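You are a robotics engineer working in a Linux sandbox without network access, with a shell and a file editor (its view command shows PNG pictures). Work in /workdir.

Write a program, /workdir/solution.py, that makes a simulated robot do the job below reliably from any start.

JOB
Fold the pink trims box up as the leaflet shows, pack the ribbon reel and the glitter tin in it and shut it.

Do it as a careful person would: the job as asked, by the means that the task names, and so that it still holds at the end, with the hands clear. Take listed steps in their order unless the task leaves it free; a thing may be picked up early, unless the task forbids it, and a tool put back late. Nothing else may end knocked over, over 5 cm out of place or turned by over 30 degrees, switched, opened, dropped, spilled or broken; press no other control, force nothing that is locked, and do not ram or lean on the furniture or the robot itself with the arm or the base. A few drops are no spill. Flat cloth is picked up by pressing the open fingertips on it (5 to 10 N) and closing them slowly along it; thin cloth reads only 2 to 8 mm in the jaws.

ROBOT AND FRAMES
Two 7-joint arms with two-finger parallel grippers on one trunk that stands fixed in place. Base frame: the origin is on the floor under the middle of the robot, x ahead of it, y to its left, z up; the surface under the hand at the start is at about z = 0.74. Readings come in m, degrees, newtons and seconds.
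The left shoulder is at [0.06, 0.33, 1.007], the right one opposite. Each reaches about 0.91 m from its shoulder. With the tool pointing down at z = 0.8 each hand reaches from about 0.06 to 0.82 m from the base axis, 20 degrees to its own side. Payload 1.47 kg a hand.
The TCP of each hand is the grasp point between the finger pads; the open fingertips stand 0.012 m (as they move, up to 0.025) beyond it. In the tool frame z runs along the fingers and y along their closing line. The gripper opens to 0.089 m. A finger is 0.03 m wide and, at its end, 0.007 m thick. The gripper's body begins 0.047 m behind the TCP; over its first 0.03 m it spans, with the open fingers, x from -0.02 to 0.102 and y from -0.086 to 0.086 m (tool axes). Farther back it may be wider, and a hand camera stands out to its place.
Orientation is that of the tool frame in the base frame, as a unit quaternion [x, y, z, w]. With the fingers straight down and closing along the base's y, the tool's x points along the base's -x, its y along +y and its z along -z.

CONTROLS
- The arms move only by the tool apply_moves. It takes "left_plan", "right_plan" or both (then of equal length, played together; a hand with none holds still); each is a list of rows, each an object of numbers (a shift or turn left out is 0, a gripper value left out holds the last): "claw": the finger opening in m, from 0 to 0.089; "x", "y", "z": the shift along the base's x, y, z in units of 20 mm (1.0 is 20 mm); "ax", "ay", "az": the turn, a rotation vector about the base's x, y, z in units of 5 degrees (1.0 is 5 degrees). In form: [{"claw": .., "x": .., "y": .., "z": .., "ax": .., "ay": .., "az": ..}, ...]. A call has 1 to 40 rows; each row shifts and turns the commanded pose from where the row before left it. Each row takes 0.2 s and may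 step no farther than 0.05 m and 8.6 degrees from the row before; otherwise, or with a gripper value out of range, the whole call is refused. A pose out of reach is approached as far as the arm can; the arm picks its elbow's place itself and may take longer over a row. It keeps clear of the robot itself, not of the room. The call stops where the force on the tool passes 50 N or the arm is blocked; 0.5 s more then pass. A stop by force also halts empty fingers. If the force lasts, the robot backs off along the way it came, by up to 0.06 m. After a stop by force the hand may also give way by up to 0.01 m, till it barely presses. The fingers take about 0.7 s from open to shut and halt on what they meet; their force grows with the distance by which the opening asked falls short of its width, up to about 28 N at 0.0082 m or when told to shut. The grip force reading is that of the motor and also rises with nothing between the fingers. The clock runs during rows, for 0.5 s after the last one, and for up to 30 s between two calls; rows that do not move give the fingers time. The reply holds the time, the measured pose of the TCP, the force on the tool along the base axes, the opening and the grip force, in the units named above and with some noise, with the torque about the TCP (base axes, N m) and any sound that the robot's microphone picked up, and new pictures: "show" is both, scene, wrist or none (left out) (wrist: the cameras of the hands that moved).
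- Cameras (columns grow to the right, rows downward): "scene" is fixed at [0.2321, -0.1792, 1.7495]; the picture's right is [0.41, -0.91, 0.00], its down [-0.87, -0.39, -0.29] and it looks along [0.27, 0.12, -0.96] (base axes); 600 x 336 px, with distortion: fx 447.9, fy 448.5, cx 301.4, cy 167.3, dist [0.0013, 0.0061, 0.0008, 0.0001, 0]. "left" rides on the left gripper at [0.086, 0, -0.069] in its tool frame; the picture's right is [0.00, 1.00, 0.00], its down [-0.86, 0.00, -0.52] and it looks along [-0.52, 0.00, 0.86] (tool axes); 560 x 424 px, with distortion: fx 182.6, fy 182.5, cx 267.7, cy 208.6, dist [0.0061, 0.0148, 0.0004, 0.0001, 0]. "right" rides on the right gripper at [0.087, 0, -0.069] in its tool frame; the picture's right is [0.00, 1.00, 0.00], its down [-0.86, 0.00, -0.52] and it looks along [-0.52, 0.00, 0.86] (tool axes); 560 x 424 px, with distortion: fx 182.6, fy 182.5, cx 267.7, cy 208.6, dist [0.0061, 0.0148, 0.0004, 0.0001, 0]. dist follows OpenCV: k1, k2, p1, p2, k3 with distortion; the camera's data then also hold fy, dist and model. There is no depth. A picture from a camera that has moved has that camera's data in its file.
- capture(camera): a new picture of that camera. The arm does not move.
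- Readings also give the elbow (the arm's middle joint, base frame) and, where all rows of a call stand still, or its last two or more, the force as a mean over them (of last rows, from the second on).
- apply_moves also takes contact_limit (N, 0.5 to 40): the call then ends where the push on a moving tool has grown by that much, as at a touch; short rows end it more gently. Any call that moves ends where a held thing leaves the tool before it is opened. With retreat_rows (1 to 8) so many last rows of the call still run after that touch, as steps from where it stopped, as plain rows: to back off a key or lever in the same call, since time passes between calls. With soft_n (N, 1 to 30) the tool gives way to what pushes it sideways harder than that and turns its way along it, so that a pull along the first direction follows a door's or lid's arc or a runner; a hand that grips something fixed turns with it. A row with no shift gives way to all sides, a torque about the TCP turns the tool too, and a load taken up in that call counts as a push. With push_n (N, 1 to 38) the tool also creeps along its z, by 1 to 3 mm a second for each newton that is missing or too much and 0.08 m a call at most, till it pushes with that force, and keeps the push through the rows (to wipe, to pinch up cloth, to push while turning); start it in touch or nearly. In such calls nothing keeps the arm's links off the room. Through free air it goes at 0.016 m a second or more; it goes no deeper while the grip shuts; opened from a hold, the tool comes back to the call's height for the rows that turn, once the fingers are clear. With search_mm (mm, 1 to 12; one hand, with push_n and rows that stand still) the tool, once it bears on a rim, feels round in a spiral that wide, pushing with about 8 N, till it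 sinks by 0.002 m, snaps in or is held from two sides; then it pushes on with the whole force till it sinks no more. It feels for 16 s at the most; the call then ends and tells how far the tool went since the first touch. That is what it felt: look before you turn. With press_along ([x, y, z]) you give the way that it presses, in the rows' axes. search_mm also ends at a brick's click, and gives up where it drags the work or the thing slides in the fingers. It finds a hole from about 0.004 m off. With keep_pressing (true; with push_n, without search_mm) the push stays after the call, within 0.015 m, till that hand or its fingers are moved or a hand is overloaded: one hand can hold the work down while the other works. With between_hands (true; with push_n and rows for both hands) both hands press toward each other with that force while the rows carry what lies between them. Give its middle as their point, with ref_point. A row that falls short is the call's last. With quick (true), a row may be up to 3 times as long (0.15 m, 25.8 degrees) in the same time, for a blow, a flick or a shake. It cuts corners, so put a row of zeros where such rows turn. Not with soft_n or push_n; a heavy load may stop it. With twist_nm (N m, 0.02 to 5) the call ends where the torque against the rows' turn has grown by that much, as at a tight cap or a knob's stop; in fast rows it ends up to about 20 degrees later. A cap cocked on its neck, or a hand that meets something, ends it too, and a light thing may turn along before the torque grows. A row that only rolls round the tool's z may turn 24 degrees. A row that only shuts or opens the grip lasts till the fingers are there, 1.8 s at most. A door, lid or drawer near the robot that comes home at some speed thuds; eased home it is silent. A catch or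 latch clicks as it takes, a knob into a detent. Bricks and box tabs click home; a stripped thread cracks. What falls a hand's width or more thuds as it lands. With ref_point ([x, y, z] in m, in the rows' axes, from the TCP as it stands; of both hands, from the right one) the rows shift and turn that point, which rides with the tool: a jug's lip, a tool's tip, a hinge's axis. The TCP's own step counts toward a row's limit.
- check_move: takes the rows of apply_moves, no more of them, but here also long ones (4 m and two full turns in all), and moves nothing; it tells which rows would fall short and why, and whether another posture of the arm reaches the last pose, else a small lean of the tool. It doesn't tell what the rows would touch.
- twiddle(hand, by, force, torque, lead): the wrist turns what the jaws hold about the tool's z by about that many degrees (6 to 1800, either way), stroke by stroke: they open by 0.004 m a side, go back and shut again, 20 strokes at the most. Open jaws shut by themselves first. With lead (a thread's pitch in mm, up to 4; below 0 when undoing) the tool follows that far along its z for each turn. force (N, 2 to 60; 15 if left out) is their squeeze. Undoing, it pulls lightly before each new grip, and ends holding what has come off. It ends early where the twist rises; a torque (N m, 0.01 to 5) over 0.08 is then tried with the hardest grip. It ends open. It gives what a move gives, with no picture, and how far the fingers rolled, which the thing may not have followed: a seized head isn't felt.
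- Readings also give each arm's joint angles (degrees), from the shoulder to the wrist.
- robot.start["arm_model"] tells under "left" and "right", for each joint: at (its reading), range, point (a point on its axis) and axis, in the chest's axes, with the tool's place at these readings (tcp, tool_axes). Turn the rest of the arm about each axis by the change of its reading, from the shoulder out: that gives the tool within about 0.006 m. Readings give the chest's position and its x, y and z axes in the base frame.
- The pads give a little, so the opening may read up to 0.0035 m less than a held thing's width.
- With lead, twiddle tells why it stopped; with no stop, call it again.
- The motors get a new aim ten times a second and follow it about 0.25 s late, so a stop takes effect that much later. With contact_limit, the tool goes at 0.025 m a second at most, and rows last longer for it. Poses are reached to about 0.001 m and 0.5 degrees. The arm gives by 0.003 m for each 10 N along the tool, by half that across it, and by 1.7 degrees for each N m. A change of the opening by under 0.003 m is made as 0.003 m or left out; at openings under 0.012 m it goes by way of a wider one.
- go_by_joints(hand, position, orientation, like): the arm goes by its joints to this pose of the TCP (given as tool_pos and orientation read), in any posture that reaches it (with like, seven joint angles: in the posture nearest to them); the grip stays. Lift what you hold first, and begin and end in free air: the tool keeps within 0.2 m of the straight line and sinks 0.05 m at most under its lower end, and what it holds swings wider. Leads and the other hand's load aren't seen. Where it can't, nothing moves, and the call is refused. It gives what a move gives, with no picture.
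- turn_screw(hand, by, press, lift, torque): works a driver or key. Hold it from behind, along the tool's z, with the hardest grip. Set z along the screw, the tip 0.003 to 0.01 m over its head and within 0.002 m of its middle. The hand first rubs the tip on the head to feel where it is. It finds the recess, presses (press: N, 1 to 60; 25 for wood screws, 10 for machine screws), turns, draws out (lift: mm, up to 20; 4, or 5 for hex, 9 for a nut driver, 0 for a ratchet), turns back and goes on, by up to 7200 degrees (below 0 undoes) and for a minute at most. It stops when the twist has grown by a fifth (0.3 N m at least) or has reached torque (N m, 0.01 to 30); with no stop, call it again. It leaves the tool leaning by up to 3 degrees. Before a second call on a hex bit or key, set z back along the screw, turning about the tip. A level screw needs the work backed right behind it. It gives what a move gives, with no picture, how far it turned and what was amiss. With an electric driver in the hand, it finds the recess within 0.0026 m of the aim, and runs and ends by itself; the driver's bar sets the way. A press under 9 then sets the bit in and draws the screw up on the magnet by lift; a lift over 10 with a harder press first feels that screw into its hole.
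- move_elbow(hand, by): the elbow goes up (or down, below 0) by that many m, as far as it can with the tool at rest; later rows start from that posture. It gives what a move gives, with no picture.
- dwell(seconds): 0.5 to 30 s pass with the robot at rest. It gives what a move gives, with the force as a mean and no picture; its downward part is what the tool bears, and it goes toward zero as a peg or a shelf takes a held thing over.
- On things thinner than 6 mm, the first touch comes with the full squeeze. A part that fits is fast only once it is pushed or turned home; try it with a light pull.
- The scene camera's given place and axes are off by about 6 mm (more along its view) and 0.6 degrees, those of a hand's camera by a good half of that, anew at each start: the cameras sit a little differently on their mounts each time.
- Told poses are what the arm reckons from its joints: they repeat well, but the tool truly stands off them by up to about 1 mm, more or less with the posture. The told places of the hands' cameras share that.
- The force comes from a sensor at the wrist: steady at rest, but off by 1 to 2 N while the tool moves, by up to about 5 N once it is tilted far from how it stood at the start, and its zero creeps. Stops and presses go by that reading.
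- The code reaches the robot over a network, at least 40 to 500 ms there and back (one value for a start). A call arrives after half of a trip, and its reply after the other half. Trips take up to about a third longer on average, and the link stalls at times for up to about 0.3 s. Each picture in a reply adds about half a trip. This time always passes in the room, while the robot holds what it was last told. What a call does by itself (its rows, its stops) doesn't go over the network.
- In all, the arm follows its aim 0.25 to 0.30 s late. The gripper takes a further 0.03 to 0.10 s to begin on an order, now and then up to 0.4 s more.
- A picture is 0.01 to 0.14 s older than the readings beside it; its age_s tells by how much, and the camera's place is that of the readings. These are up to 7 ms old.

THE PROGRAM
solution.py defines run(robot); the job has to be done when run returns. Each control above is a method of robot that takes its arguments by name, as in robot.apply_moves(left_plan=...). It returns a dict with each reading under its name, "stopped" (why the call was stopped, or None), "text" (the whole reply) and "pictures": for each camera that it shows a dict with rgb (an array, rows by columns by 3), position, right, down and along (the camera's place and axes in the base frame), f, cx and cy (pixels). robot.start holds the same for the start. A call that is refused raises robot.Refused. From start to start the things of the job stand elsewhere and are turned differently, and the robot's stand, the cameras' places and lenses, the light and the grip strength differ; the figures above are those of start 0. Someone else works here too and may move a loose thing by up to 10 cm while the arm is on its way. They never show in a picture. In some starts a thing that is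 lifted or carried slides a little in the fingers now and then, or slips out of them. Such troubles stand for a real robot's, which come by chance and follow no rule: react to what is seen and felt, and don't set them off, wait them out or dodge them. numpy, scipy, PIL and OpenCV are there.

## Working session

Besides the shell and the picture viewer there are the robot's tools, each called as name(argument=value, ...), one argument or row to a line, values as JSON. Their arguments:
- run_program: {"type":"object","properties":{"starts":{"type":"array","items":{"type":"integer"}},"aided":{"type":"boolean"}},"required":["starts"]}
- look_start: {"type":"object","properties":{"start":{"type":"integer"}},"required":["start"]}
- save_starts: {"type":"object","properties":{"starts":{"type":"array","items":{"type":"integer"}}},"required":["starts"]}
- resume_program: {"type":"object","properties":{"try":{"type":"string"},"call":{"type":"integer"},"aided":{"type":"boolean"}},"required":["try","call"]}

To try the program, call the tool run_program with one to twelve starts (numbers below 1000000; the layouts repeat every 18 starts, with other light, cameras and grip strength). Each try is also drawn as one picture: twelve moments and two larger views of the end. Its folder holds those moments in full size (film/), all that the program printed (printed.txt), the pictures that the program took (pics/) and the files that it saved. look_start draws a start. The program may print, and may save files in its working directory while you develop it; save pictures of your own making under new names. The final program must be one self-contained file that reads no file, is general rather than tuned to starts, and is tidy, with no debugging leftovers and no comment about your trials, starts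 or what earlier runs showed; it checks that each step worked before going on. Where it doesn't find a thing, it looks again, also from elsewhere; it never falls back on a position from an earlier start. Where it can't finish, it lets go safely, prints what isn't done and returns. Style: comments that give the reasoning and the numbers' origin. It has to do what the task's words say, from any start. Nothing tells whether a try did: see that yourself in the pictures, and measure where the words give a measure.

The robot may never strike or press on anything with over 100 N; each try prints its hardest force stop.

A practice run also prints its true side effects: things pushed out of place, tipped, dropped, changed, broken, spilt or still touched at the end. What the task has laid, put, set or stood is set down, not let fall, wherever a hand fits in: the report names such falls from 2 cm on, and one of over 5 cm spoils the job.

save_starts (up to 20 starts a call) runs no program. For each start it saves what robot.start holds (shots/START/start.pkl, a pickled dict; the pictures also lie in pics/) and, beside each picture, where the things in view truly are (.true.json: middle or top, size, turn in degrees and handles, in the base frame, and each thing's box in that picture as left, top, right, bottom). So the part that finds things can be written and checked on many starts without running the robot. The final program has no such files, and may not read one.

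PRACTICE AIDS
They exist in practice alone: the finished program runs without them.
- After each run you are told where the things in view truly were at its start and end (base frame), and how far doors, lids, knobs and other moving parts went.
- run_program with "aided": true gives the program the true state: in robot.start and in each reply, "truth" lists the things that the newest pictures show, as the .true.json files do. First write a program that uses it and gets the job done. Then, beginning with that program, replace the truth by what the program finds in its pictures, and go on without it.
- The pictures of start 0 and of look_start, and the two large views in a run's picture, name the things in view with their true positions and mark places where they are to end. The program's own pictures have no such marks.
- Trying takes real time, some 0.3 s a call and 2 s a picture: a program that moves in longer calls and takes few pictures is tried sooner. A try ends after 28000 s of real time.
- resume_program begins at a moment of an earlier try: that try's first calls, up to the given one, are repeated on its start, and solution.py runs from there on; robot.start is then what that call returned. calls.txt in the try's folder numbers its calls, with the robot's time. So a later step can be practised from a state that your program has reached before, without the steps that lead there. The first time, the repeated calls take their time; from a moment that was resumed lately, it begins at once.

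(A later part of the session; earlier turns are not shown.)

run_program(
  starts=[510,511,512,513,514,515,516,517,518,519,520,521],
)

```text
start 510: the program ran to its end; ended at 1205 s after 449 calls; force stops 0; side effects: none; picture: runs/102_start510/film.png
truly, at the start (base frame, m): pink trims box middle [0.525, -0.113, 0.741], turned -157.0 degrees; ribbon reel middle [0.597, 0.185, 0.755], turned 18.0 degrees; pink trims box inside top [0.526, -0.115, 0.743], turned -157.0 degrees; glitter tin middle [0.569, 0.271, 0.754], turned 18.0 degrees; pink trims box right side middle [0.416, -0.159, 0.741], turned to -0.0 degrees (shut 90.0, open 0.0); pink trims box right front ear middle [0.378, -0.069, 0.741], turned to -0.0 degrees (shut 90.0, open 0.0); pink trims box right back ear middle [0.454, -0.249, 0.741], turned to 0.0 degrees (shut 90.0, open 0.0); pink trims box front wall middle [0.487, -0.022, 0.741], turned to -0.0 degrees (shut 90.0, open 0.0); pink trims box back wall middle [0.563, -0.204, 0.741], turned to -0.0 degrees (shut 90.0, open 0.0); pink trims box wall top middle [0.475, 0.005, 0.741], turned to -0.0 degrees (shut 90.0, open 0.0); pink trims box inner wall middle [0.464, 0.032, 0.741], turned to -0.0 degrees (shut 90.0, open 0.0); pink trims box right lid wing middle [0.501, -0.334, 0.741], turned to 0.0 degrees (shut 90.0, open 0.0); pink trims box left side middle [0.634, -0.067, 0.741], turned to -0.0 degrees (shut 90.0, open 0.0); pink trims box lid middle [0.599, -0.289, 0.741], turned to 0.0 degrees (shut 90.0, open 0.0); pink trims box left front ear middle [0.596, 0.023, 0.741], turned to -0.0 degrees (shut 90.0, open 0.0); pink trims box left back ear middle [0.671, -0.157, 0.741], turned to 0.0 degrees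 (shut 90.0, open 0.0)
truly, at the end (base frame, m): pink trims box middle [0.528, -0.051, 0.741], turned -180.0 degrees; ribbon board middle [0.583, 0.228, 0.743], turned 18.0 degrees; pink trims box wall top middle [0.527, 0.018, 0.795], turned to 82.6 degrees (shut 90.0, open 0.0)
truly, parts that move: pink trims box right side turns from 90 (shut) to 0 (open) degrees: -0 at the start, -0 to 129.2 on the way, 89.7 at the end; pink trims box right front ear turns from 90 (shut) to 0 (open) degrees: -0 at the start, -0 to 139.1 on the way, 89.6 at the end; pink trims box right back ear turns from 90 (shut) to 0 (open) degrees: 0 at the start, 0 to 161.7 on the way, 89.5 at the end; pink trims box front wall turns from 90 (shut) to 0 (open) degrees: -0 at the start, -0 to 89.9 on the way, 89.5 at the end; pink trims box back wall turns from 90 (shut) to 0 (open) degrees: -0 at the start, -0.2 to 90.6 on the way, 87.8 at the end; pink trims box wall top turns from 90 (shut) to 0 (open) degrees: -0 at the start, -0 to 96.6 on the way, 82.6 at the end; pink trims box inner wall turns from 90 (shut) to 0 (open) degrees: -0 at the start, -0 to 108.6 on the way, 96.5 at the end; pink trims box right lid wing turns from 90 (shut) to 0 (open) degrees: 0 at the start, -0.3 to 172 on the way, 99.3 at the end
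The box is folded, packed and shut.

start 511: the program ran to its end; ended at 1032 s after 429 calls; force stops 0; side effects: none; picture: runs/102_start511/film.png
truly, at the start (base frame, m): pink trims box middle [0.526, -0.184, 0.741], turned -178.0 degrees; ribbon reel middle [0.478, 0.13, 0.755], turned 138.0 degrees; pink trims box inside top [0.526, -0.186, 0.743], turned -178.0 degrees; glitter tin middle [0.418, 0.063, 0.754], turned 138.0 degrees; pink trims box right back ear middle [0.412, -0.286, 0.741], turned to 0.0 degrees (shut 90.0, open 0.0); pink trims box right side middle [0.408, -0.188, 0.741], turned to -0.0 degrees (shut 90.0, open 0.0); pink trims box back wall middle [0.53, -0.282, 0.741], turned to -0.0 degrees (shut 90.0, open 0.0); pink trims box right lid wing middle [0.426, -0.382, 0.741], turned to 0.0 degrees (shut 90.0, open 0.0); pink trims box lid middle [0.533, -0.375, 0.741], turned to 0.0 degrees (shut 90.0, open 0.0); ribbon board middle [0.448, 0.096, 0.743], turned 138.0 degrees; pink trims box right front ear middle [0.405, -0.091, 0.741], turned to -0.0 degrees (shut 90.0, open 0.0); pink trims box front wall middle [0.523, -0.086, 0.741], turned to -0.0 degrees (shut 90.0, open 0.0); pink trims box left back ear middle [0.648, -0.277, 0.741], turned to 0.0 degrees (shut 90.0, open 0.0); pink trims box wall top middle [0.522, -0.056, 0.741], turned to -0.0 degrees (shut 90.0, open 0.0); pink trims box left side middle [0.644, -0.18, 0.741], turned to -0.0 degrees (shut 90.0, open 0.0); pink trims box lid flap middle [0.536, -0.463, 0.741], turned to 0.0 degrees (shut 90.0, open 0.0)
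truly, at the end (base frame, m): pink trims box middle [0.461, -0.176, 0.741], turned -180.0 degrees; ribbon reel middle [0.424, -0.175, 0.752], turned 139.0 degrees; pink trims box inside top [0.461, -0.177, 0.743], turned -180.0 degrees; glitter tin middle [0.498, -0.174, 0.751], turned 138.0 degrees; ribbon board middle [0.448, 0.096, 0.743], turned 138.0 degrees; pink trims box right back ear middle [0.399, -0.244, 0.768], turned to 89.9 degrees (shut 90.0, open 0.0); pink trims box back wall middle [0.461, -0.248, 0.768], turned to 87.8 degrees (shut 90.0, open 0.0)
truly, parts that move: pink trims box right back ear turns from 90 (shut) to 0 (open) degrees: 0 at the start, 0 to 157.6 on the way, 89.9 at the end; pink trims box right side turns from 90 (shut) to 0 (open) degrees: -0 at the start, -0 to 129 on the way, 89.7 at the end; pink trims box back wall turns from 90 (shut) to 0 (open) degrees: -0 at the start, -0.2 to 90.5 on the way, 87.8 at the end; pink trims box right lid wing turns from 90 (shut) to 0 (open) degrees: 0 at the start, 0 to 172 on the way, 98.6 at the end; pink trims box lid turns from 90 (shut) to 0 (open) degrees: 0 at the start, -0.1 to 94.4 on the way, 94.4 at the end; pink trims box right front ear turns from 90 (shut) to 0 (open) degrees: -0 at the start, -0 to 139 on the way, 89.6 at the end; pink trims box front wall turns from 90 (shut) to 0 (open) degrees: -0 at the start, -0 to 90 on the way, 89.5 at the end; pink trims box left back ear turns from 90 (shut) to 0 (open) degrees: 0 at the start, 0 to 160 on the way, 90 at the end
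The box is folded, packed and shut.

start 512: the program ran to its end; ended at 1187 s after 460 calls; force stops 0; side effects: none; picture: runs/102_start512/film.png
truly, at the start (base frame, m): pink trims box middle [0.345, -0.152, 0.741], turned 174.0 degrees; ribbon reel middle [0.324, 0.138, 0.755], turned 4.0 degrees; pink trims box inside top [0.345, -0.153, 0.743], turned 174.0 degrees; glitter tin middle [0.319, 0.228, 0.754], turned 4.0 degrees; pink trims box left side middle [0.463, -0.164, 0.741], turned to -0.0 degrees (shut 90.0, open 0.0); pink trims box left back ear middle [0.452, -0.261, 0.741], turned to 0.0 degrees (shut 90.0, open 0.0); pink trims box left front ear middle [0.473, -0.067, 0.741], turned to -0.0 degrees (shut 90.0, open 0.0); pink trims box back wall middle [0.334, -0.249, 0.741], turned to -0.0 degrees (shut 90.0, open 0.0); pink trims box front wall middle [0.356, -0.054, 0.741], turned to -0.0 degrees (shut 90.0, open 0.0); ribbon board middle [0.322, 0.183, 0.743], turned 4.0 degrees; pink trims box wall top middle [0.359, -0.024, 0.741], turned to -0.0 degrees (shut 90.0, open 0.0); pink trims box inner wall middle [0.362, 0.005, 0.741], turned to -0.0 degrees (shut 90.0, open 0.0); pink trims box left lid wing middle [0.43, -0.356, 0.741], turned to 0.0 degrees (shut 90.0, open 0.0); trims box leaflet middle [0.724, -0.166, 0.873], turned -101.0 degrees; pink trims box right side middle [0.228, -0.139, 0.741], turned to -0.0 degrees (shut 90.0, open 0.0); pink trims box lid middle [0.324, -0.342, 0.741], turned to 0.0 degrees (shut 90.0, open 0.0)
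truly, at the end (base frame, m): ribbon board middle [0.322, 0.183, 0.743], turned 4.0 degrees; pink trims box wall top middle [0.442, 0.037, 0.795], turned to 82.2 degrees (shut 90.0, open 0.0); pink trims box front wall middle [0.442, 0.04, 0.768], turned to 89.5 degrees (shut 90.0, open 0.0); pink trims box inner wall middle [0.442, 0.033, 0.769], turned to 96.9 degrees (shut 90.0, open 0.0); pink trims box right side middle [0.349, -0.03, 0.768], turned to 89.6 degrees (shut 90.0, open 0.0); pink trims box right lid wing middle [0.357, -0.035, 0.772], turned to 99.0 degrees (shut 90.0, open 0.0)
truly, parts that move: pink trims box left side turns from 90 (shut) to 0 (open) degrees: -0 at the start, -0 to 130.1 on the way, 89.6 at the end; pink trims box left back ear turns from 90 (shut) to 0 (open) degrees: 0 at the start, 0 to 160.3 on the way, 89.8 at the end; pink trims box left front ear turns from 90 (shut) to 0 (open) degrees: -0 at the start, -0 to 137 on the way, 89.6 at the end; pink trims box back wall turns from 90 (shut) to 0 (open) degrees: -0 at the start, -0.3 to 90.6 on the way, 87.8 at the end; pink trims box front wall turns from 90 (shut) to 0 (open) degrees: -0 at the start, -0 to 90 on the way, 89.5 at the end; pink trims box wall top turns from 90 (shut) to 0 (open) degrees: -0 at the start, -0 to 96.9 on the way, 82.2 at the end; pink trims box inner wall turns from 90 (shut) to 0 (open) degrees: -0 at the start, -0 to 108.8 on the way, 96.9 at the end; pink trims box left lid wing turns from 90 (shut) to 0 (open) degrees: 0 at the start, 0 to 172 on the way, 98.9 at the end
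The box is folded, packed and shut.

start 513: the program ran to its end; ended at 1213 s after 512 calls; force stops 0; side effects: none; picture: runs/102_start513/film.png
truly, at the start (base frame, m): pink trims box middle [0.664, -0.196, 0.741], turned 168.0 degrees; ribbon reel middle [0.541, 0.086, 0.755], turned 130.0 degrees; pink trims box inside top [0.663, -0.198, 0.743], turned 168.0 degrees; glitter tin middle [0.472, 0.028, 0.754], turned 130.0 degrees; ribbon board middle [0.507, 0.057, 0.743], turned 130.0 degrees; pink trims box right front ear middle [0.569, -0.076, 0.741], turned to -0.0 degrees (shut 90.0, open 0.0); pink trims box right back ear middle [0.528, -0.267, 0.741], turned to 0.0 degrees (shut 90.0, open 0.0); pink trims box right lid wing middle [0.518, -0.364, 0.741], turned to 0.0 degrees (shut 90.0, open 0.0); pink trims box right side middle [0.548, -0.171, 0.741], turned to -0.0 degrees (shut 90.0, open 0.0); pink trims box inner wall middle [0.697, -0.042, 0.741], turned to -0.0 degrees (shut 90.0, open 0.0); pink trims box wall top middle [0.691, -0.071, 0.741], turned to -0.0 degrees (shut 90.0, open 0.0); pink trims box back wall middle [0.643, -0.292, 0.741], turned to -0.0 degrees (shut 90.0, open 0.0); pink trims box front wall middle [0.685, -0.1, 0.741], turned to -0.0 degrees (shut 90.0, open 0.0); pink trims box lid middle [0.624, -0.383, 0.741], turned to 0.0 degrees (shut 90.0, open 0.0)
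truly, at the end (base frame, m): pink trims box middle [0.565, -0.121, 0.741], turned 179.0 degrees; ribbon board middle [0.507, 0.057, 0.743], turned 130.0 degrees
truly, parts that move: pink trims box right front ear turns from 90 (shut) to 0 (open) degrees: -0 at the start, -0 to 137.2 on the way, 89.6 at the end; pink trims box right back ear turns from 90 (shut) to 0 (open) degrees: 0 at the start, 0 to 159.6 on the way, 89.5 at the end; pink trims box right lid wing turns from 90 (shut) to 0 (open) degrees: 0 at the start, 0 to 172 on the way, 98.3 at the end; pink trims box right side turns from 90 (shut) to 0 (open) degrees: -0 at the start, -0 to 123.9 on the way, 89.6 at the end; pink trims box inner wall turns from 90 (shut) to 0 (open) degrees: -0 at the start, -0 to 108.7 on the way, 97.5 at the end; pink trims box wall top turns from 90 (shut) to 0 (open) degrees: -0 at the start, -0 to 94.6 on the way, 81.6 at the end; pink trims box back wall turns from 90 (shut) to 0 (open) degrees: -0 at the start, -0.3 to 90.5 on the way, 87.8 at the end; pink trims box front wall turns from 90 (shut) to 0 (open) degrees: -0 at the start, -0 to 89.9 on the way, 89.5 at the end
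While trying to roll the inner wall over: the inner wall did not come home.
The box is folded, packed and shut.

start 514: the program ran to its end; ended at 1128 s after 464 calls; force stops 0; side effects: none; picture: runs/102_start514/film.png
truly, at the start (base frame, m): pink trims box middle [0.507, -0.191, 0.741], turned -161.0 degrees; ribbon reel middle [0.436, 0.077, 0.755], turned -39.0 degrees; pink trims box inside top [0.507, -0.193, 0.743], turned -161.0 degrees; glitter tin middle [0.493, 0.147, 0.754], turned -39.0 degrees; ribbon board middle [0.465, 0.112, 0.743], turned -39.0 degrees; pink trims box inner wall middle [0.455, -0.043, 0.741], turned to -0.0 degrees (shut 90.0, open 0.0); pink trims box wall top middle [0.465, -0.07, 0.741], turned to -0.0 degrees (shut 90.0, open 0.0); pink trims box right back ear middle [0.427, -0.322, 0.741], turned to 0.0 degrees (shut 90.0, open 0.0); pink trims box front wall middle [0.475, -0.099, 0.741], turned to -0.0 degrees (shut 90.0, open 0.0); pink trims box left front ear middle [0.587, -0.061, 0.741], turned to -0.0 degrees (shut 90.0, open 0.0); pink trims box right lid wing middle [0.469, -0.41, 0.741], turned to 0.0 degrees (shut 90.0, open 0.0); pink trims box back wall middle [0.539, -0.284, 0.741], turned to -0.0 degrees (shut 90.0, open 0.0); pink trims box right side middle [0.395, -0.23, 0.741], turned to -0.0 degrees (shut 90.0, open 0.0); pink trims box lid middle [0.569, -0.372, 0.741], turned to 0.0 degrees (shut 90.0, open 0.0); pink trims box right front ear middle [0.363, -0.138, 0.741], turned to -0.0 degrees (shut 90.0, open 0.0); pink trims box lid flap middle [0.598, -0.456, 0.741], turned to 0.0 degrees (shut 90.0, open 0.0)
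truly, at the end (base frame, m): pink trims box middle [0.483, -0.168, 0.741], turned -180.0 degrees; ribbon board middle [0.465, 0.112, 0.743], turned -39.0 degrees
truly, parts that move: pink trims box inner wall turns from 90 (shut) to 0 (open) degrees: -0 at the start, -0 to 109.1 on the way, 95.6 at the end; pink trims box wall top turns from 90 (shut) to 0 (open) degrees: -0 at the start, -0 to 97.3 on the way, 83.6 at the end; pink trims box right back ear turns from 90 (shut) to 0 (open) degrees: 0 at the start, 0 to 158 on the way, 91 at the end; pink trims box front wall turns from 90 (shut) to 0 (open) degrees: -0 at the start, -0 to 90 on the way, 89.5 at the end; pink trims box left front ear turns from 90 (shut) to 0 (open) degrees: -0 at the start, -0 to 138.5 on the way, 89.6 at the end; pink trims box right lid wing turns from 90 (shut) to 0 (open) degrees: 0 at the start, 0 to 172 on the way, 98.5 at the end; pink trims box back wall turns from 90 (shut) to 0 (open) degrees: -0 at the start, -0.3 to 90.5 on the way, 87.9 at the end; pink trims box right side turns from 90 (shut) to 0 (open) degrees: -0 at the start, -0 to 128.9 on the way, 89.7 at the end
The box is folded, packed and shut.

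start 515: the program ran to its end; ended at 1211 s after 469 calls; force stops 0; side effects: none; picture: runs/102_start515/film.png
truly, at the start (base frame, m): pink trims box middle [0.605, -0.119, 0.741], turned -169.0 degrees; ribbon reel middle [0.497, 0.221, 0.755], turned -174.0 degrees; pink trims box inside top [0.605, -0.121, 0.743], turned -169.0 degrees; glitter tin middle [0.506, 0.131, 0.754], turned -174.0 degrees; pink trims box right back ear middle [0.508, -0.238, 0.741], turned to 0.0 degrees (shut 90.0, open 0.0); ribbon board middle [0.501, 0.176, 0.743], turned -174.0 degrees; pink trims box right side middle [0.489, -0.142, 0.741], turned to -0.0 degrees (shut 90.0, open 0.0); pink trims box right lid wing middle [0.538, -0.331, 0.741], turned to 0.0 degrees (shut 90.0, open 0.0); pink trims box back wall middle [0.624, -0.215, 0.741], turned to -0.0 degrees (shut 90.0, open 0.0); pink trims box lid middle [0.643, -0.306, 0.741], turned to 0.0 degrees (shut 90.0, open 0.0); pink trims box right front ear middle [0.47, -0.046, 0.741], turned to -0.0 degrees (shut 90.0, open 0.0); pink trims box inner wall middle [0.574, 0.036, 0.741], turned to 0.0 degrees (shut 90.0, open 0.0); pink trims box lid flap middle [0.66, -0.393, 0.741], turned to 0.0 degrees (shut 90.0, open 0.0); pink trims box wall top middle [0.58, 0.007, 0.741], turned to -0.0 degrees (shut 90.0, open 0.0); pink trims box front wall middle [0.586, -0.022, 0.741], turned to -0.0 degrees (shut 90.0, open 0.0); pink trims box left back ear middle [0.74, -0.191, 0.741], turned to 0.0 degrees (shut 90.0, open 0.0)
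truly, at the end (base frame, m): pink trims box middle [0.553, -0.103, 0.741], turned -180.0 degrees; ribbon board middle [0.501, 0.176, 0.743], turned -174.0 degrees
truly, parts that move: pink trims box right back ear turns from 90 (shut) to 0 (open) degrees: 0 at the start, 0 to 159.6 on the way, 89.9 at the end; pink trims box right side turns from 90 (shut) to 0 (open) degrees: -0 at the start, -0 to 128.5 on the way, 89.7 at the end; pink trims box right lid wing turns from 90 (shut) to 0 (open) degrees: 0 at the start, 0 to 172 on the way, 99.2 at the end; pink trims box back wall turns from 90 (shut) to 0 (open) degrees: -0 at the start, -0.7 to 90.6 on the way, 87.8 at the end; pink trims box lid turns from 90 (shut) to 0 (open) degrees: 0 at the start, -0.1 to 94.4 on the way, 94.4 at the end; pink trims box right front ear turns from 90 (shut) to 0 (open) degrees: -0 at the start, -0 to 137.9 on the way, 89.6 at the end; pink trims box inner wall turns from 90 (shut) to 0 (open) degrees: 0 at the start, 0 to 108.5 on the way, 95.8 at the end; pink trims box lid flap turns from 90 (shut) to 0 (open) degrees: 0 at the start, 0 to 130.4 on the way, 85.4 at the end
The box is folded, packed and shut.

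start 516: the program ran to its end; ended at 1011 s after 449 calls; force stops 0; side effects: none; picture: runs/102_start516/film.png
truly, at the start (base frame, m): pink trims box middle [0.426, -0.143, 0.741], turned 175.0 degrees; ribbon reel middle [0.437, 0.113, 0.755], turned -11.0 degrees; pink trims box inside top [0.426, -0.144, 0.743], turned 175.0 degrees; glitter tin middle [0.454, 0.202, 0.754], turned -11.0 degrees; ribbon board middle [0.446, 0.157, 0.743], turned -11.0 degrees; pink trims box left back ear middle [0.535, -0.25, 0.741], turned to 0.0 degrees (shut 90.0, open 0.0); pink trims box back wall middle [0.418, -0.24, 0.741], turned to -0.0 degrees (shut 90.0, open 0.0); pink trims box left side middle [0.544, -0.152, 0.741], turned to -0.0 degrees (shut 90.0, open 0.0); trims box leaflet middle [0.712, -0.209, 0.873], turned -104.0 degrees; pink trims box left lid wing middle [0.516, -0.345, 0.741], turned to 0.0 degrees (shut 90.0, open 0.0); pink trims box lid middle [0.41, -0.333, 0.741], turned to 0.0 degrees (shut 90.0, open 0.0); pink trims box right back ear middle [0.3, -0.23, 0.741], turned to 0.0 degrees (shut 90.0, open 0.0); pink trims box left front ear middle [0.552, -0.055, 0.741], turned to -0.0 degrees (shut 90.0, open 0.0); pink trims box front wall middle [0.434, -0.045, 0.741], turned to -0.0 degrees (shut 90.0, open 0.0); pink trims box right side middle [0.308, -0.133, 0.741], turned to -0.0 degrees (shut 90.0, open 0.0); pink trims box right lid wing middle [0.303, -0.327, 0.741], turned to 0.0 degrees (shut 90.0, open 0.0)
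truly, at the end (base frame, m): pink trims box middle [0.425, -0.159, 0.741], turned 179.0 degrees; ribbon reel middle [0.388, -0.157, 0.752], turned -11.0 degrees; pink trims box inside top [0.425, -0.161, 0.743], turned 179.0 degrees; glitter tin middle [0.46, -0.159, 0.751], turned -11.0 degrees; ribbon board middle [0.446, 0.157, 0.743], turned -11.0 degrees; pink trims box right back ear middle [0.361, -0.226, 0.768], turned to 90.2 degrees (shut 90.0, open 0.0); pink trims box back wall middle [0.424, -0.232, 0.768], turned to 87.8 degrees (shut 90.0, open 0.0)
truly, parts that move: pink trims box left back ear turns from 90 (shut) to 0 (open) degrees: 0 at the start, 0 to 161.5 on the way, 90.3 at the end; pink trims box back wall turns from 90 (shut) to 0 (open) degrees: -0 at the start, -0.3 to 90.5 on the way, 87.8 at the end; pink trims box left side turns from 90 (shut) to 0 (open) degrees: -0 at the start, -0 to 130 on the way, 89.7 at the end; pink trims box left lid wing turns from 90 (shut) to 0 (open) degrees: 0 at the start, 0 to 172 on the way, 98.2 at the end; pink trims box lid turns from 90 (shut) to 0 (open) degrees: 0 at the start, -0.1 to 93.4 on the way, 93.4 at the end; pink trims box right back ear turns from 90 (shut) to 0 (open) degrees: 0 at the start, 0 to 157.7 on the way, 90.2 at the end; pink trims box left front ear turns from 90 (shut) to 0 (open) degrees: -0 at the start, -0 to 136 on the way, 89.6 at the end; pink trims box front wall turns from 90 (shut) to 0 (open) degrees: -0 at the start, -0 to 90 on the way, 89.5 at the end
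The box is folded, packed and shut.

start 517: the program ran to its end; ended at 1053 s after 446 calls; force stops 0; side effects: none; picture: runs/102_start517/film.png
truly, at the start (base frame, m): pink trims box middle [0.448, -0.21, 0.741], turned 174.0 degrees; ribbon reel middle [0.542, 0.099, 0.755], turned 43.0 degrees; pink trims box inside top [0.448, -0.212, 0.743], turned 174.0 degrees; glitter tin middle [0.48, 0.165, 0.754], turned 43.0 degrees; ribbon board middle [0.511, 0.132, 0.743], turned 43.0 degrees; pink trims box inner wall middle [0.466, -0.053, 0.741], turned to 0.0 degrees (shut 90.0, open 0.0); pink trims box right back ear middle [0.32, -0.293, 0.741], turned to 0.0 degrees (shut 90.0, open 0.0); pink trims box back wall middle [0.437, -0.308, 0.741], turned to -0.0 degrees (shut 90.0, open 0.0); pink trims box right side middle [0.331, -0.197, 0.741], turned to -0.0 degrees (shut 90.0, open 0.0); pink trims box wall top middle [0.463, -0.083, 0.741], turned to -0.0 degrees (shut 90.0, open 0.0); pink trims box right lid wing middle [0.32, -0.391, 0.741], turned to 0.0 degrees (shut 90.0, open 0.0); pink trims box lid middle [0.427, -0.4, 0.741], turned to 0.0 degrees (shut 90.0, open 0.0); pink trims box front wall middle [0.459, -0.112, 0.741], turned to -0.0 degrees (shut 90.0, open 0.0); pink trims box right front ear middle [0.342, -0.1, 0.741], turned to -0.0 degrees (shut 90.0, open 0.0); pink trims box left back ear middle [0.554, -0.32, 0.741], turned to 0.0 degrees (shut 90.0, open 0.0); pink trims box left side middle [0.566, -0.223, 0.741], turned to -0.0 degrees (shut 90.0, open 0.0)
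truly, at the end (base frame, m): ribbon board middle [0.511, 0.132, 0.743], turned 43.0 degrees; pink trims box wall top middle [0.453, 0.008, 0.795], turned to 82.7 degrees (shut 90.0, open 0.0); pink trims box front wall middle [0.453, 0.011, 0.768], turned to 89.5 degrees (shut 90.0, open 0.0); pink trims box inner wall middle [0.452, 0.004, 0.769], turned to 96.4 degrees (shut 90.0, open 0.0)
truly, parts that move: pink trims box inner wall turns from 90 (shut) to 0 (open) degrees: 0 at the start, 0 to 108.8 on the way, 96.4 at the end; pink trims box right back ear turns from 90 (shut) to 0 (open) degrees: 0 at the start, 0 to 156 on the way, 89.5 at the end; pink trims box back wall turns from 90 (shut) to 0 (open) degrees: -0 at the start, -0.4 to 90.5 on the way, 87.7 at the end; pink trims box right side turns from 90 (shut) to 0 (open) degrees: -0 at the start, -0 to 130 on the way, 89.6 at the end; pink trims box wall top turns from 90 (shut) to 0 (open) degrees: -0 at the start, -0 to 96.9 on the way, 82.7 at the end; pink trims box right lid wing turns from 90 (shut) to 0 (open) degrees: 0 at the start, 0 to 172 on the way, 98.7 at the end; pink trims box lid turns from 90 (shut) to 0 (open) degrees: 0 at the start, -0.1 to 93.7 on the way, 93.7 at the end; pink trims box front wall turns from 90 (shut) to 0 (open) degrees: -0 at the start, -0 to 89.9 on the way, 89.5 at the end
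The box is folded, packed and shut.

start 518: the program ran to its end; ended at 1136 s after 418 calls; force stops 0; side effects: none; picture: runs/102_start518/film.png
truly, at the start (base frame, m): pink trims box middle [0.48, -0.197, 0.741], turned -141.0 degrees; ribbon reel middle [0.492, 0.206, 0.755], turned -147.0 degrees; pink trims box inside top [0.481, -0.199, 0.743], turned -141.0 degrees; glitter tin middle [0.541, 0.131, 0.754], turned -147.0 degrees; ribbon board middle [0.517, 0.168, 0.743], turned -147.0 degrees; pink trims box front wall middle [0.418, -0.121, 0.741], turned to -0.0 degrees (shut 90.0, open 0.0); pink trims box right side middle [0.389, -0.272, 0.741], turned to 0.0 degrees (shut 90.0, open 0.0); pink trims box right front ear middle [0.327, -0.196, 0.741], turned to -0.0 degrees (shut 90.0, open 0.0); pink trims box wall top middle [0.399, -0.098, 0.741], turned to -0.0 degrees (shut 90.0, open 0.0); pink trims box inner wall middle [0.381, -0.075, 0.741], turned to 0.0 degrees (shut 90.0, open 0.0); pink trims box back wall middle [0.542, -0.273, 0.741], turned to -0.0 degrees (shut 90.0, open 0.0); pink trims box left front ear middle [0.51, -0.047, 0.741], turned to -0.0 degrees (shut 90.0, open 0.0); pink trims box right back ear middle [0.451, -0.347, 0.741], turned to 0.0 degrees (shut 90.0, open 0.0); pink trims box left side middle [0.572, -0.123, 0.741], turned to -0.0 degrees (shut 90.0, open 0.0); pink trims box left back ear middle [0.633, -0.198, 0.741], turned to 0.0 degrees (shut 90.0, open 0.0); pink trims box lid middle [0.601, -0.345, 0.741], turned to 0.0 degrees (shut 90.0, open 0.0)
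truly, at the end (base frame, m): pink trims box middle [0.49, -0.058, 0.741], turned 178.0 degrees; ribbon board middle [0.517, 0.168, 0.743], turned -147.0 degrees; pink trims box wall top middle [0.493, 0.01, 0.795], turned to 82.1 degrees (shut 90.0, open 0.0); pink trims box front wall middle [0.493, 0.013, 0.768], turned to 89.5 degrees (shut 90.0, open 0.0); pink trims box inner wall middle [0.493, 0.006, 0.769], turned to 97.1 degrees (shut 90.0, open 0.0)
truly, parts that move: pink trims box front wall turns from 90 (shut) to 0 (open) degrees: -0 at the start, -0 to 89.9 on the way, 89.5 at the end; pink trims box right side turns from 90 (shut) to 0 (open) degrees: 0 at the start, 0 to 130.1 on the way, 89.7 at the end; pink trims box right front ear turns from 90 (shut) to 0 (open) degrees: -0 at the start, -0 to 135.1 on the way, 89.6 at the end; pink trims box wall top turns from 90 (shut) to 0 (open) degrees: -0 at the start, -0 to 96.9 on the way, 82.1 at the end; pink trims box inner wall turns from 90 (shut) to 0 (open) degrees: 0 at the start, 0 to 108.5 on the way, 97.1 at the end; pink trims box back wall turns from 90 (shut) to 0 (open) degrees: -0 at the start, -0.2 to 90.6 on the way, 87.8 at the end; pink trims box left front ear turns from 90 (shut) to 0 (open) degrees: -0 at the start, -0 to 135.2 on the way, 89.6 at the end; pink trims box right back ear turns from 90 (shut) to 0 (open) degrees: 0 at the start, 0 to 160.5 on the way, 90 at the end
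The box is folded, packed and shut.

start 519: the program ran to its end; ended at 972 s after 452 calls; force stops 0; side effects: none; picture: runs/102_start519/film.png
truly, at the start (base frame, m): pink trims box middle [0.506, -0.178, 0.741], turned 147.0 degrees; ribbon reel middle [0.537, 0.198, 0.755], turned 134.0 degrees; pink trims box inside top [0.505, -0.18, 0.743], turned 147.0 degrees; glitter tin middle [0.473, 0.135, 0.754], turned 134.0 degrees; pink trims box left side middle [0.605, -0.243, 0.741], turned to -0.0 degrees (shut 90.0, open 0.0); pink trims box left back ear middle [0.551, -0.324, 0.741], turned to 0.0 degrees (shut 90.0, open 0.0); pink trims box left front ear middle [0.658, -0.161, 0.741], turned to -0.0 degrees (shut 90.0, open 0.0); pink trims box back wall middle [0.452, -0.26, 0.741], turned to -0.0 degrees (shut 90.0, open 0.0); pink trims box front wall middle [0.56, -0.096, 0.741], turned to -0.0 degrees (shut 90.0, open 0.0); pink trims box left lid wing middle [0.489, -0.399, 0.741], turned to 0.0 degrees (shut 90.0, open 0.0); pink trims box wall top middle [0.576, -0.071, 0.741], turned to -0.0 degrees (shut 90.0, open 0.0); ribbon board middle [0.505, 0.167, 0.743], turned 134.0 degrees; pink trims box lid middle [0.401, -0.338, 0.741], turned to 0.0 degrees (shut 90.0, open 0.0); pink trims box inner wall middle [0.592, -0.046, 0.741], turned to -0.0 degrees (shut 90.0, open 0.0); trims box leaflet middle [0.802, -0.088, 0.873], turned -91.0 degrees; pink trims box right side middle [0.407, -0.113, 0.741], turned to -0.0 degrees (shut 90.0, open 0.0)
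truly, at the end (base frame, m): pink trims box middle [0.507, -0.058, 0.741], turned 180.0 degrees; ribbon board middle [0.505, 0.167, 0.743], turned 134.0 degrees; pink trims box wall top middle [0.507, 0.011, 0.795], turned to 82.0 degrees (shut 90.0, open 0.0); pink trims box front wall middle [0.507, 0.014, 0.768], turned to 89.5 degrees (shut 90.0, open 0.0)
truly, parts that move: pink trims box left side turns from 90 (shut) to 0 (open) degrees: -0 at the start, -0 to 130.5 on the way, 89.6 at the end; pink trims box left back ear turns from 90 (shut) to 0 (open) degrees: 0 at the start, 0 to 162.6 on the way, 90.5 at the end; pink trims box left front ear turns from 90 (shut) to 0 (open) degrees: -0 at the start, -0 to 138.6 on the way, 89.6 at the end; pink trims box back wall turns from 90 (shut) to 0 (open) degrees: -0 at the start, -0.2 to 90.6 on the way, 87.8 at the end; pink trims box front wall turns from 90 (shut) to 0 (open) degrees: -0 at the start, -0 to 89.9 on the way, 89.5 at the end; pink trims box left lid wing turns from 90 (shut) to 0 (open) degrees: 0 at the start, 0 to 172 on the way, 98 at the end; pink trims box wall top turns from 90 (shut) to 0 (open) degrees: -0 at the start, -0 to 96.8 on the way, 82 at the end; pink trims box lid turns from 90 (shut) to 0 (open) degrees: 0 at the start, -0.1 to 94.1 on the way, 94.1 at the end
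The box is folded, packed and shut.

start 520: the program ran to its end; ended at 1079 s after 490 calls; force stops 0; side effects: none; picture: runs/102_start520/film.png
truly, at the start (base frame, m): pink trims box middle [0.576, -0.258, 0.741], turned -178.0 degrees; ribbon reel middle [0.553, 0.108, 0.755], turned -177.0 degrees; pink trims box inside top [0.576, -0.26, 0.743], turned -178.0 degrees; glitter tin middle [0.558, 0.018, 0.754], turned -177.0 degrees; pink trims box right side middle [0.458, -0.261, 0.741], turned to -0.0 degrees (shut 90.0, open 0.0); pink trims box right back ear middle [0.461, -0.359, 0.741], turned to 0.0 degrees (shut 90.0, open 0.0); pink trims box right front ear middle [0.455, -0.164, 0.741], turned to -0.0 degrees (shut 90.0, open 0.0); ribbon board middle [0.556, 0.063, 0.743], turned -177.0 degrees; pink trims box back wall middle [0.579, -0.356, 0.741], turned to -0.0 degrees (shut 90.0, open 0.0); pink trims box right lid wing middle [0.475, -0.455, 0.741], turned to 0.0 degrees (shut 90.0, open 0.0); pink trims box front wall middle [0.573, -0.16, 0.741], turned to -0.0 degrees (shut 90.0, open 0.0); pink trims box wall top middle [0.572, -0.13, 0.741], turned to -0.0 degrees (shut 90.0, open 0.0); pink trims box inner wall middle [0.571, -0.1, 0.741], turned to -0.0 degrees (shut 90.0, open 0.0); pink trims box lid middle [0.582, -0.449, 0.741], turned to 0.0 degrees (shut 90.0, open 0.0); pink trims box left side middle [0.694, -0.254, 0.741], turned to -0.0 degrees (shut 90.0, open 0.0); pink trims box left back ear middle [0.697, -0.352, 0.741], turned to 0.0 degrees (shut 90.0, open 0.0)
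truly, at the end (base frame, m): pink trims box middle [0.577, -0.205, 0.741], turned -180.0 degrees
truly, parts that move: pink trims box right side turns from 90 (shut) to 0 (open) degrees: -0 at the start, -0 to 127.1 on the way, 89.7 at the end; pink trims box right back ear turns from 90 (shut) to 0 (open) degrees: 0 at the start, 0 to 161.1 on the way, 89.7 at the end; pink trims box right front ear turns from 90 (shut) to 0 (open) degrees: -0 at the start, -0 to 143.3 on the way, 89.6 at the end; pink trims box back wall turns from 90 (shut) to 0 (open) degrees: -0 at the start, -0.4 to 90.5 on the way, 87.8 at the end; pink trims box right lid wing turns from 90 (shut) to 0 (open) degrees: 0 at the start, 0 to 172 on the way, 98.2 at the end; pink trims box front wall turns from 90 (shut) to 0 (open) degrees: -0 at the start, -0 to 89.9 on the way, 89.5 at the end; pink trims box wall top turns from 90 (shut) to 0 (open) degrees: -0 at the start, -0 to 97 on the way, 82.3 at the end; pink trims box inner wall turns from 90 (shut) to 0 (open) degrees: -0 at the start, -0 to 109 on the way, 96.9 at the end
The box is folded, packed and shut.

start 521: the program ran to its end; ended at 999 s after 449 calls; force stops 0; side effects: none; picture: runs/102_start521/film.png
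truly, at the start (base frame, m): pink trims box middle [0.339, -0.089, 0.741], turned 174.0 degrees; ribbon reel middle [0.481, 0.186, 0.755], turned 104.0 degrees; pink trims box inside top [0.339, -0.09, 0.743], turned 174.0 degrees; glitter tin middle [0.393, 0.165, 0.754], turned 104.0 degrees; pink trims box left back ear middle [0.446, -0.198, 0.741], turned to 0.0 degrees (shut 90.0, open 0.0); pink trims box left side middle [0.457, -0.101, 0.741], turned to -0.0 degrees (shut 90.0, open 0.0); pink trims box back wall middle [0.329, -0.186, 0.741], turned to -0.0 degrees (shut 90.0, open 0.0); pink trims box left lid wing middle [0.425, -0.293, 0.741], turned to 0.0 degrees (shut 90.0, open 0.0); pink trims box lid middle [0.319, -0.279, 0.741], turned to 0.0 degrees (shut 90.0, open 0.0); pink trims box left front ear middle [0.467, -0.004, 0.741], turned to -0.0 degrees (shut 90.0, open 0.0); ribbon board middle [0.437, 0.175, 0.743], turned 104.0 degrees; pink trims box front wall middle [0.349, 0.009, 0.741], turned to -0.0 degrees (shut 90.0, open 0.0); pink trims box wall top middle [0.353, 0.039, 0.741], turned to -0.0 degrees (shut 90.0, open 0.0); pink trims box right back ear middle [0.211, -0.173, 0.741], turned to 0.0 degrees (shut 90.0, open 0.0); pink trims box right side middle [0.222, -0.076, 0.741], turned to -0.0 degrees (shut 90.0, open 0.0); pink trims box inner wall middle [0.356, 0.068, 0.741], turned to -0.0 degrees (shut 90.0, open 0.0)
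truly, at the end (base frame, m): ribbon board middle [0.437, 0.175, 0.743], turned 104.0 degrees; pink trims box wall top middle [0.355, 0.087, 0.795], turned to 82.0 degrees (shut 90.0, open 0.0); pink trims box front wall middle [0.354, 0.09, 0.768], turned to 89.5 degrees (shut 90.0, open 0.0); pink trims box inner wall middle [0.356, 0.084, 0.769], turned to 97.1 degrees (shut 90.0, open 0.0); pink trims box lid flap middle [0.358, 0.079, 0.767], turned to 85.4 degrees (shut 90.0, open 0.0); pink trims box lid middle [0.382, 0.017, 0.792], turned to 94.4 degrees (shut 90.0, open 0.0); pink trims box left side middle [0.465, 0.056, 0.768], turned to 89.7 degrees (shut 90.0, open 0.0); pink trims box left lid wing middle [0.459, 0.049, 0.772], turned to 98.3 degrees (shut 90.0, open 0.0); pink trims box right lid wing middle [0.302, -0.011, 0.772], turned to 98.2 degrees (shut 90.0, open 0.0); pink trims box right side middle [0.294, -0.009, 0.768], turned to 89.7 degrees (shut 90.0, open 0.0)
truly, parts that move: pink trims box left back ear turns from 90 (shut) to 0 (open) degrees: 0 at the start, 0 to 159.4 on the way, 89.7 at the end; pink trims box left side turns from 90 (shut) to 0 (open) degrees: -0 at the start, -0 to 130.6 on the way, 89.7 at the end; pink trims box back wall turns from 90 (shut) to 0 (open) degrees: -0 at the start, -0.7 to 90.5 on the way, 87.8 at the end; pink trims box left lid wing turns from 90 (shut) to 0 (open) degrees: 0 at the start, 0 to 172 on the way, 98.3 at the end; pink trims box lid turns from 90 (shut) to 0 (open) degrees: 0 at the start, -0.1 to 94.5 on the way, 94.4 at the end; pink trims box left front ear turns from 90 (shut) to 0 (open) degrees: -0 at the start, -0 to 134.6 on the way, 89.6 at the end; pink trims box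 front wall turns from 90 (shut) to 0 (open) degrees: -0 at the start, -0 to 89.9 on the way, 89.5 at the end; pink trims box wall top turns from 90 (shut) to 0 (open) degrees: -0 at the start, -0 to 97.4 on the way, 82 at the end
The box is folded, packed and shut.
```

```bash
cd /workdir && cmp solution.py tmp/final_102.py && echo same && python tmp/ends.py 102 && ls -la m.png && cat tmp/ends.py
```

```text
same
-rw-r--r-- 1 agent agent 1662910 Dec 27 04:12 m.png
import sys,glob
from PIL import Image,ImageDraw
ds=sorted(glob.glob('/workdir/runs/%s_start*'%sys.argv[1]))
m=Image.new('RGB',(4*380,((len(ds)+3)//4)*260))
for i,d in enumerate(ds):
    f=sorted(glob.glob(d+'/pics/*_scene.png'))[-1]
    im=Image.open(f).convert('RGB').crop((130,50,510,310)); ImageDraw.Draw(im).text((3,3),d[-3:],fill='yellow')
    m.paste(im,((i%4)*380,(i//4)*260))
m.save('/workdir/m.png')
```

View /workdir/m.png

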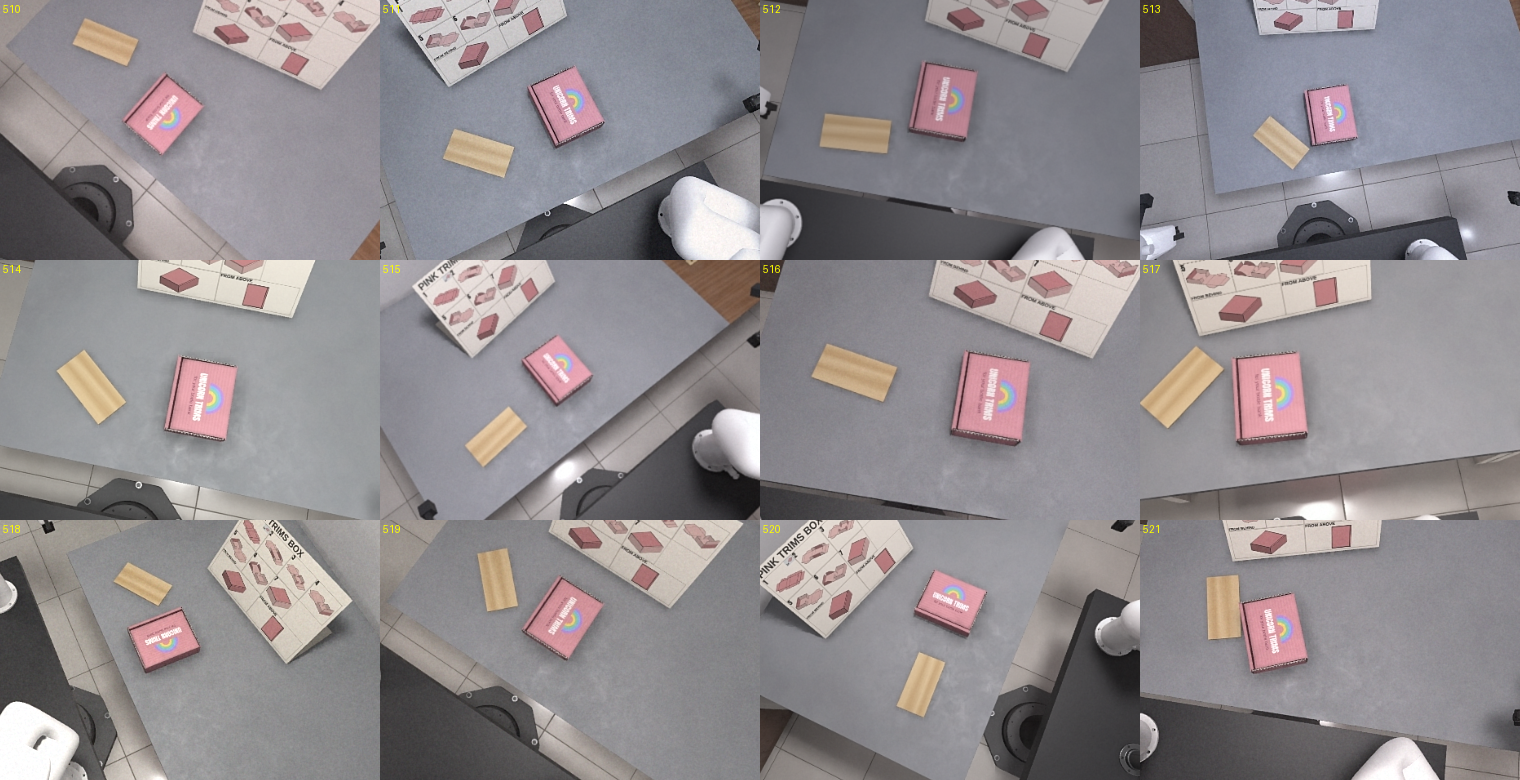

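```bash
cd /workdir && ls runs | tail -15 && ls runs/102_start510 && cat runs/102_start510/printed.txt | tail -30
```

```text
099_start413
100_start408
101_start408
102_start510
102_start511
102_start512
102_start513
102_start514
102_start515
102_start516
102_start517
102_start518
102_start519
102_start520
102_start521
calls.txt
film
film.png
pics
printed.txt
solution.py
The box is folded, packed and shut.
```

```bash
cd /workdir && for d in runs/102_start5*; do echo $d $(ls $d/pics/*_scene.png | wc -l) $(ls $d/pics/*_scene.png | xargs -n1 basename | tail -8 | tr '\n' ' '); done; grep -n "^def \|^class " solution.py | tail -50
```

```text
runs/102_start510 21 344_scene.png 360_scene.png 388_scene.png 409_scene.png 430_scene.png 446_scene.png 466_scene.png 487_scene.png
runs/102_start511 20 305_scene.png 338_scene.png 366_scene.png 387_scene.png 408_scene.png 424_scene.png 443_scene.png 464_scene.png
runs/102_start512 21 317_scene.png 348_scene.png 382_scene.png 411_scene.png 432_scene.png 452_scene.png 475_scene.png 496_scene.png
runs/102_start513 24 390_scene.png 422_scene.png 449_scene.png 470_scene.png 491_scene.png 506_scene.png 527_scene.png 547_scene.png
runs/102_start514 22 357_scene.png 373_scene.png 402_scene.png 423_scene.png 444_scene.png 460_scene.png 479_scene.png 500_scene.png
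runs/102_start515 22 342_scene.png 375_scene.png 404_scene.png 425_scene.png 446_scene.png 462_scene.png 482_scene.png 504_scene.png
runs/102_start516 21 325_scene.png 357_scene.png 374_scene.png 403_scene.png 424_scene.png 445_scene.png 466_scene.png 487_scene.png
runs/102_start517 20 306_scene.png 337_scene.png 368_scene.png 398_scene.png 419_scene.png 440_scene.png 460_scene.png 481_scene.png
runs/102_start518 19 275_scene.png 309_scene.png 342_scene.png 371_scene.png 392_scene.png 413_scene.png 433_scene.png 454_scene.png
runs/102_start519 21 320_scene.png 354_scene.png 384_scene.png 405_scene.png 426_scene.png 442_scene.png 464_scene.png 486_scene.png
runs/102_start520 24 370_scene.png 400_scene.png 427_scene.png 448_scene.png 469_scene.png 484_scene.png 504_scene.png 525_scene.png
runs/102_start521 21 324_scene.png 357_scene.png 373_scene.png 401_scene.png 422_scene.png 443_scene.png 464_scene.png 485_scene.png
215:def hand_balls(p, R, width):
227:def underside(way):
232:class Arm:
298:def gaps(balls, radii, points, sizes=0):
315:def ramp(values, zero, one):
319:class Camera:
335:class View:
391:def commonest_grey(colours):
403:def hunt(views, colour, inside, outside, xs, ys, yaws, allowed=None):
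443:def rectangle(half_x, half_y, spacing, z=0.0):
448:def ring(radius, z, count=16):
452:def panel_chart():
464:def chart_at(points):
469:def covered(view, pixels, place, angles):
487:def find_box(views, angles):
508:def find_leaflet(views):
524:def find_board(views):
533:def disc_colour(view, box, angles):
541:def centred(view, spot, z):
550:def find_discs(view, box, angles, floor, allowed, least=0.62):
573:def rim_points(spacing=7):
591:def folded(points, panels, place, angles):
597:def outline_edges(view, place, angles, reach):
629:def fit_box(views, place, angles, cameras=(), reaches=(12, 9, 6, 4, 3, 3)):
666:def likeliest(views, place, angles, states):
685:def recognise(views, place, angles, states):
709:class Rig:
834:class Room:
866:class Planner:
987:class Edge(namedtuple("Edge", "hinge out length along camera")):
1042:def ear_way(side, end, R, angle, rows=2):
1052:def on_front_wall(angle, radius):
1056:def on_inner_wall(angle, radius=40):
1064:def jaws_at(front, rear, camera, rows=2):
1071:def creasing_ways(camera, angles):
1103:def roof_ways(camera, angles):
1115:def closing_ways(camera):
1121:def astride(camera, width, rows=2):
1128:def aside(ways, u, tilt, v=0):
1134:def on_lid(angle, radius, depth=-CARD / 2, wall=90):
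1141:def lid_way(camera, angle, radius, tilt, width=OPEN, rows=2, wall=90):
1146:def swing_way(camera, wall, angle):
1152:def tuck_way(camera, angle, flap=138):
1160:def pressing_poses(points):
1169:def view_way(target, side, tilt, height):
1191:class Bench:
1509:def lever(edge, points):
1514:def edge_options(hinges, out, length, peak, extra=lambda edge: [], alone=0):
1524:class Job(Bench):
1863:def run(robot):
```

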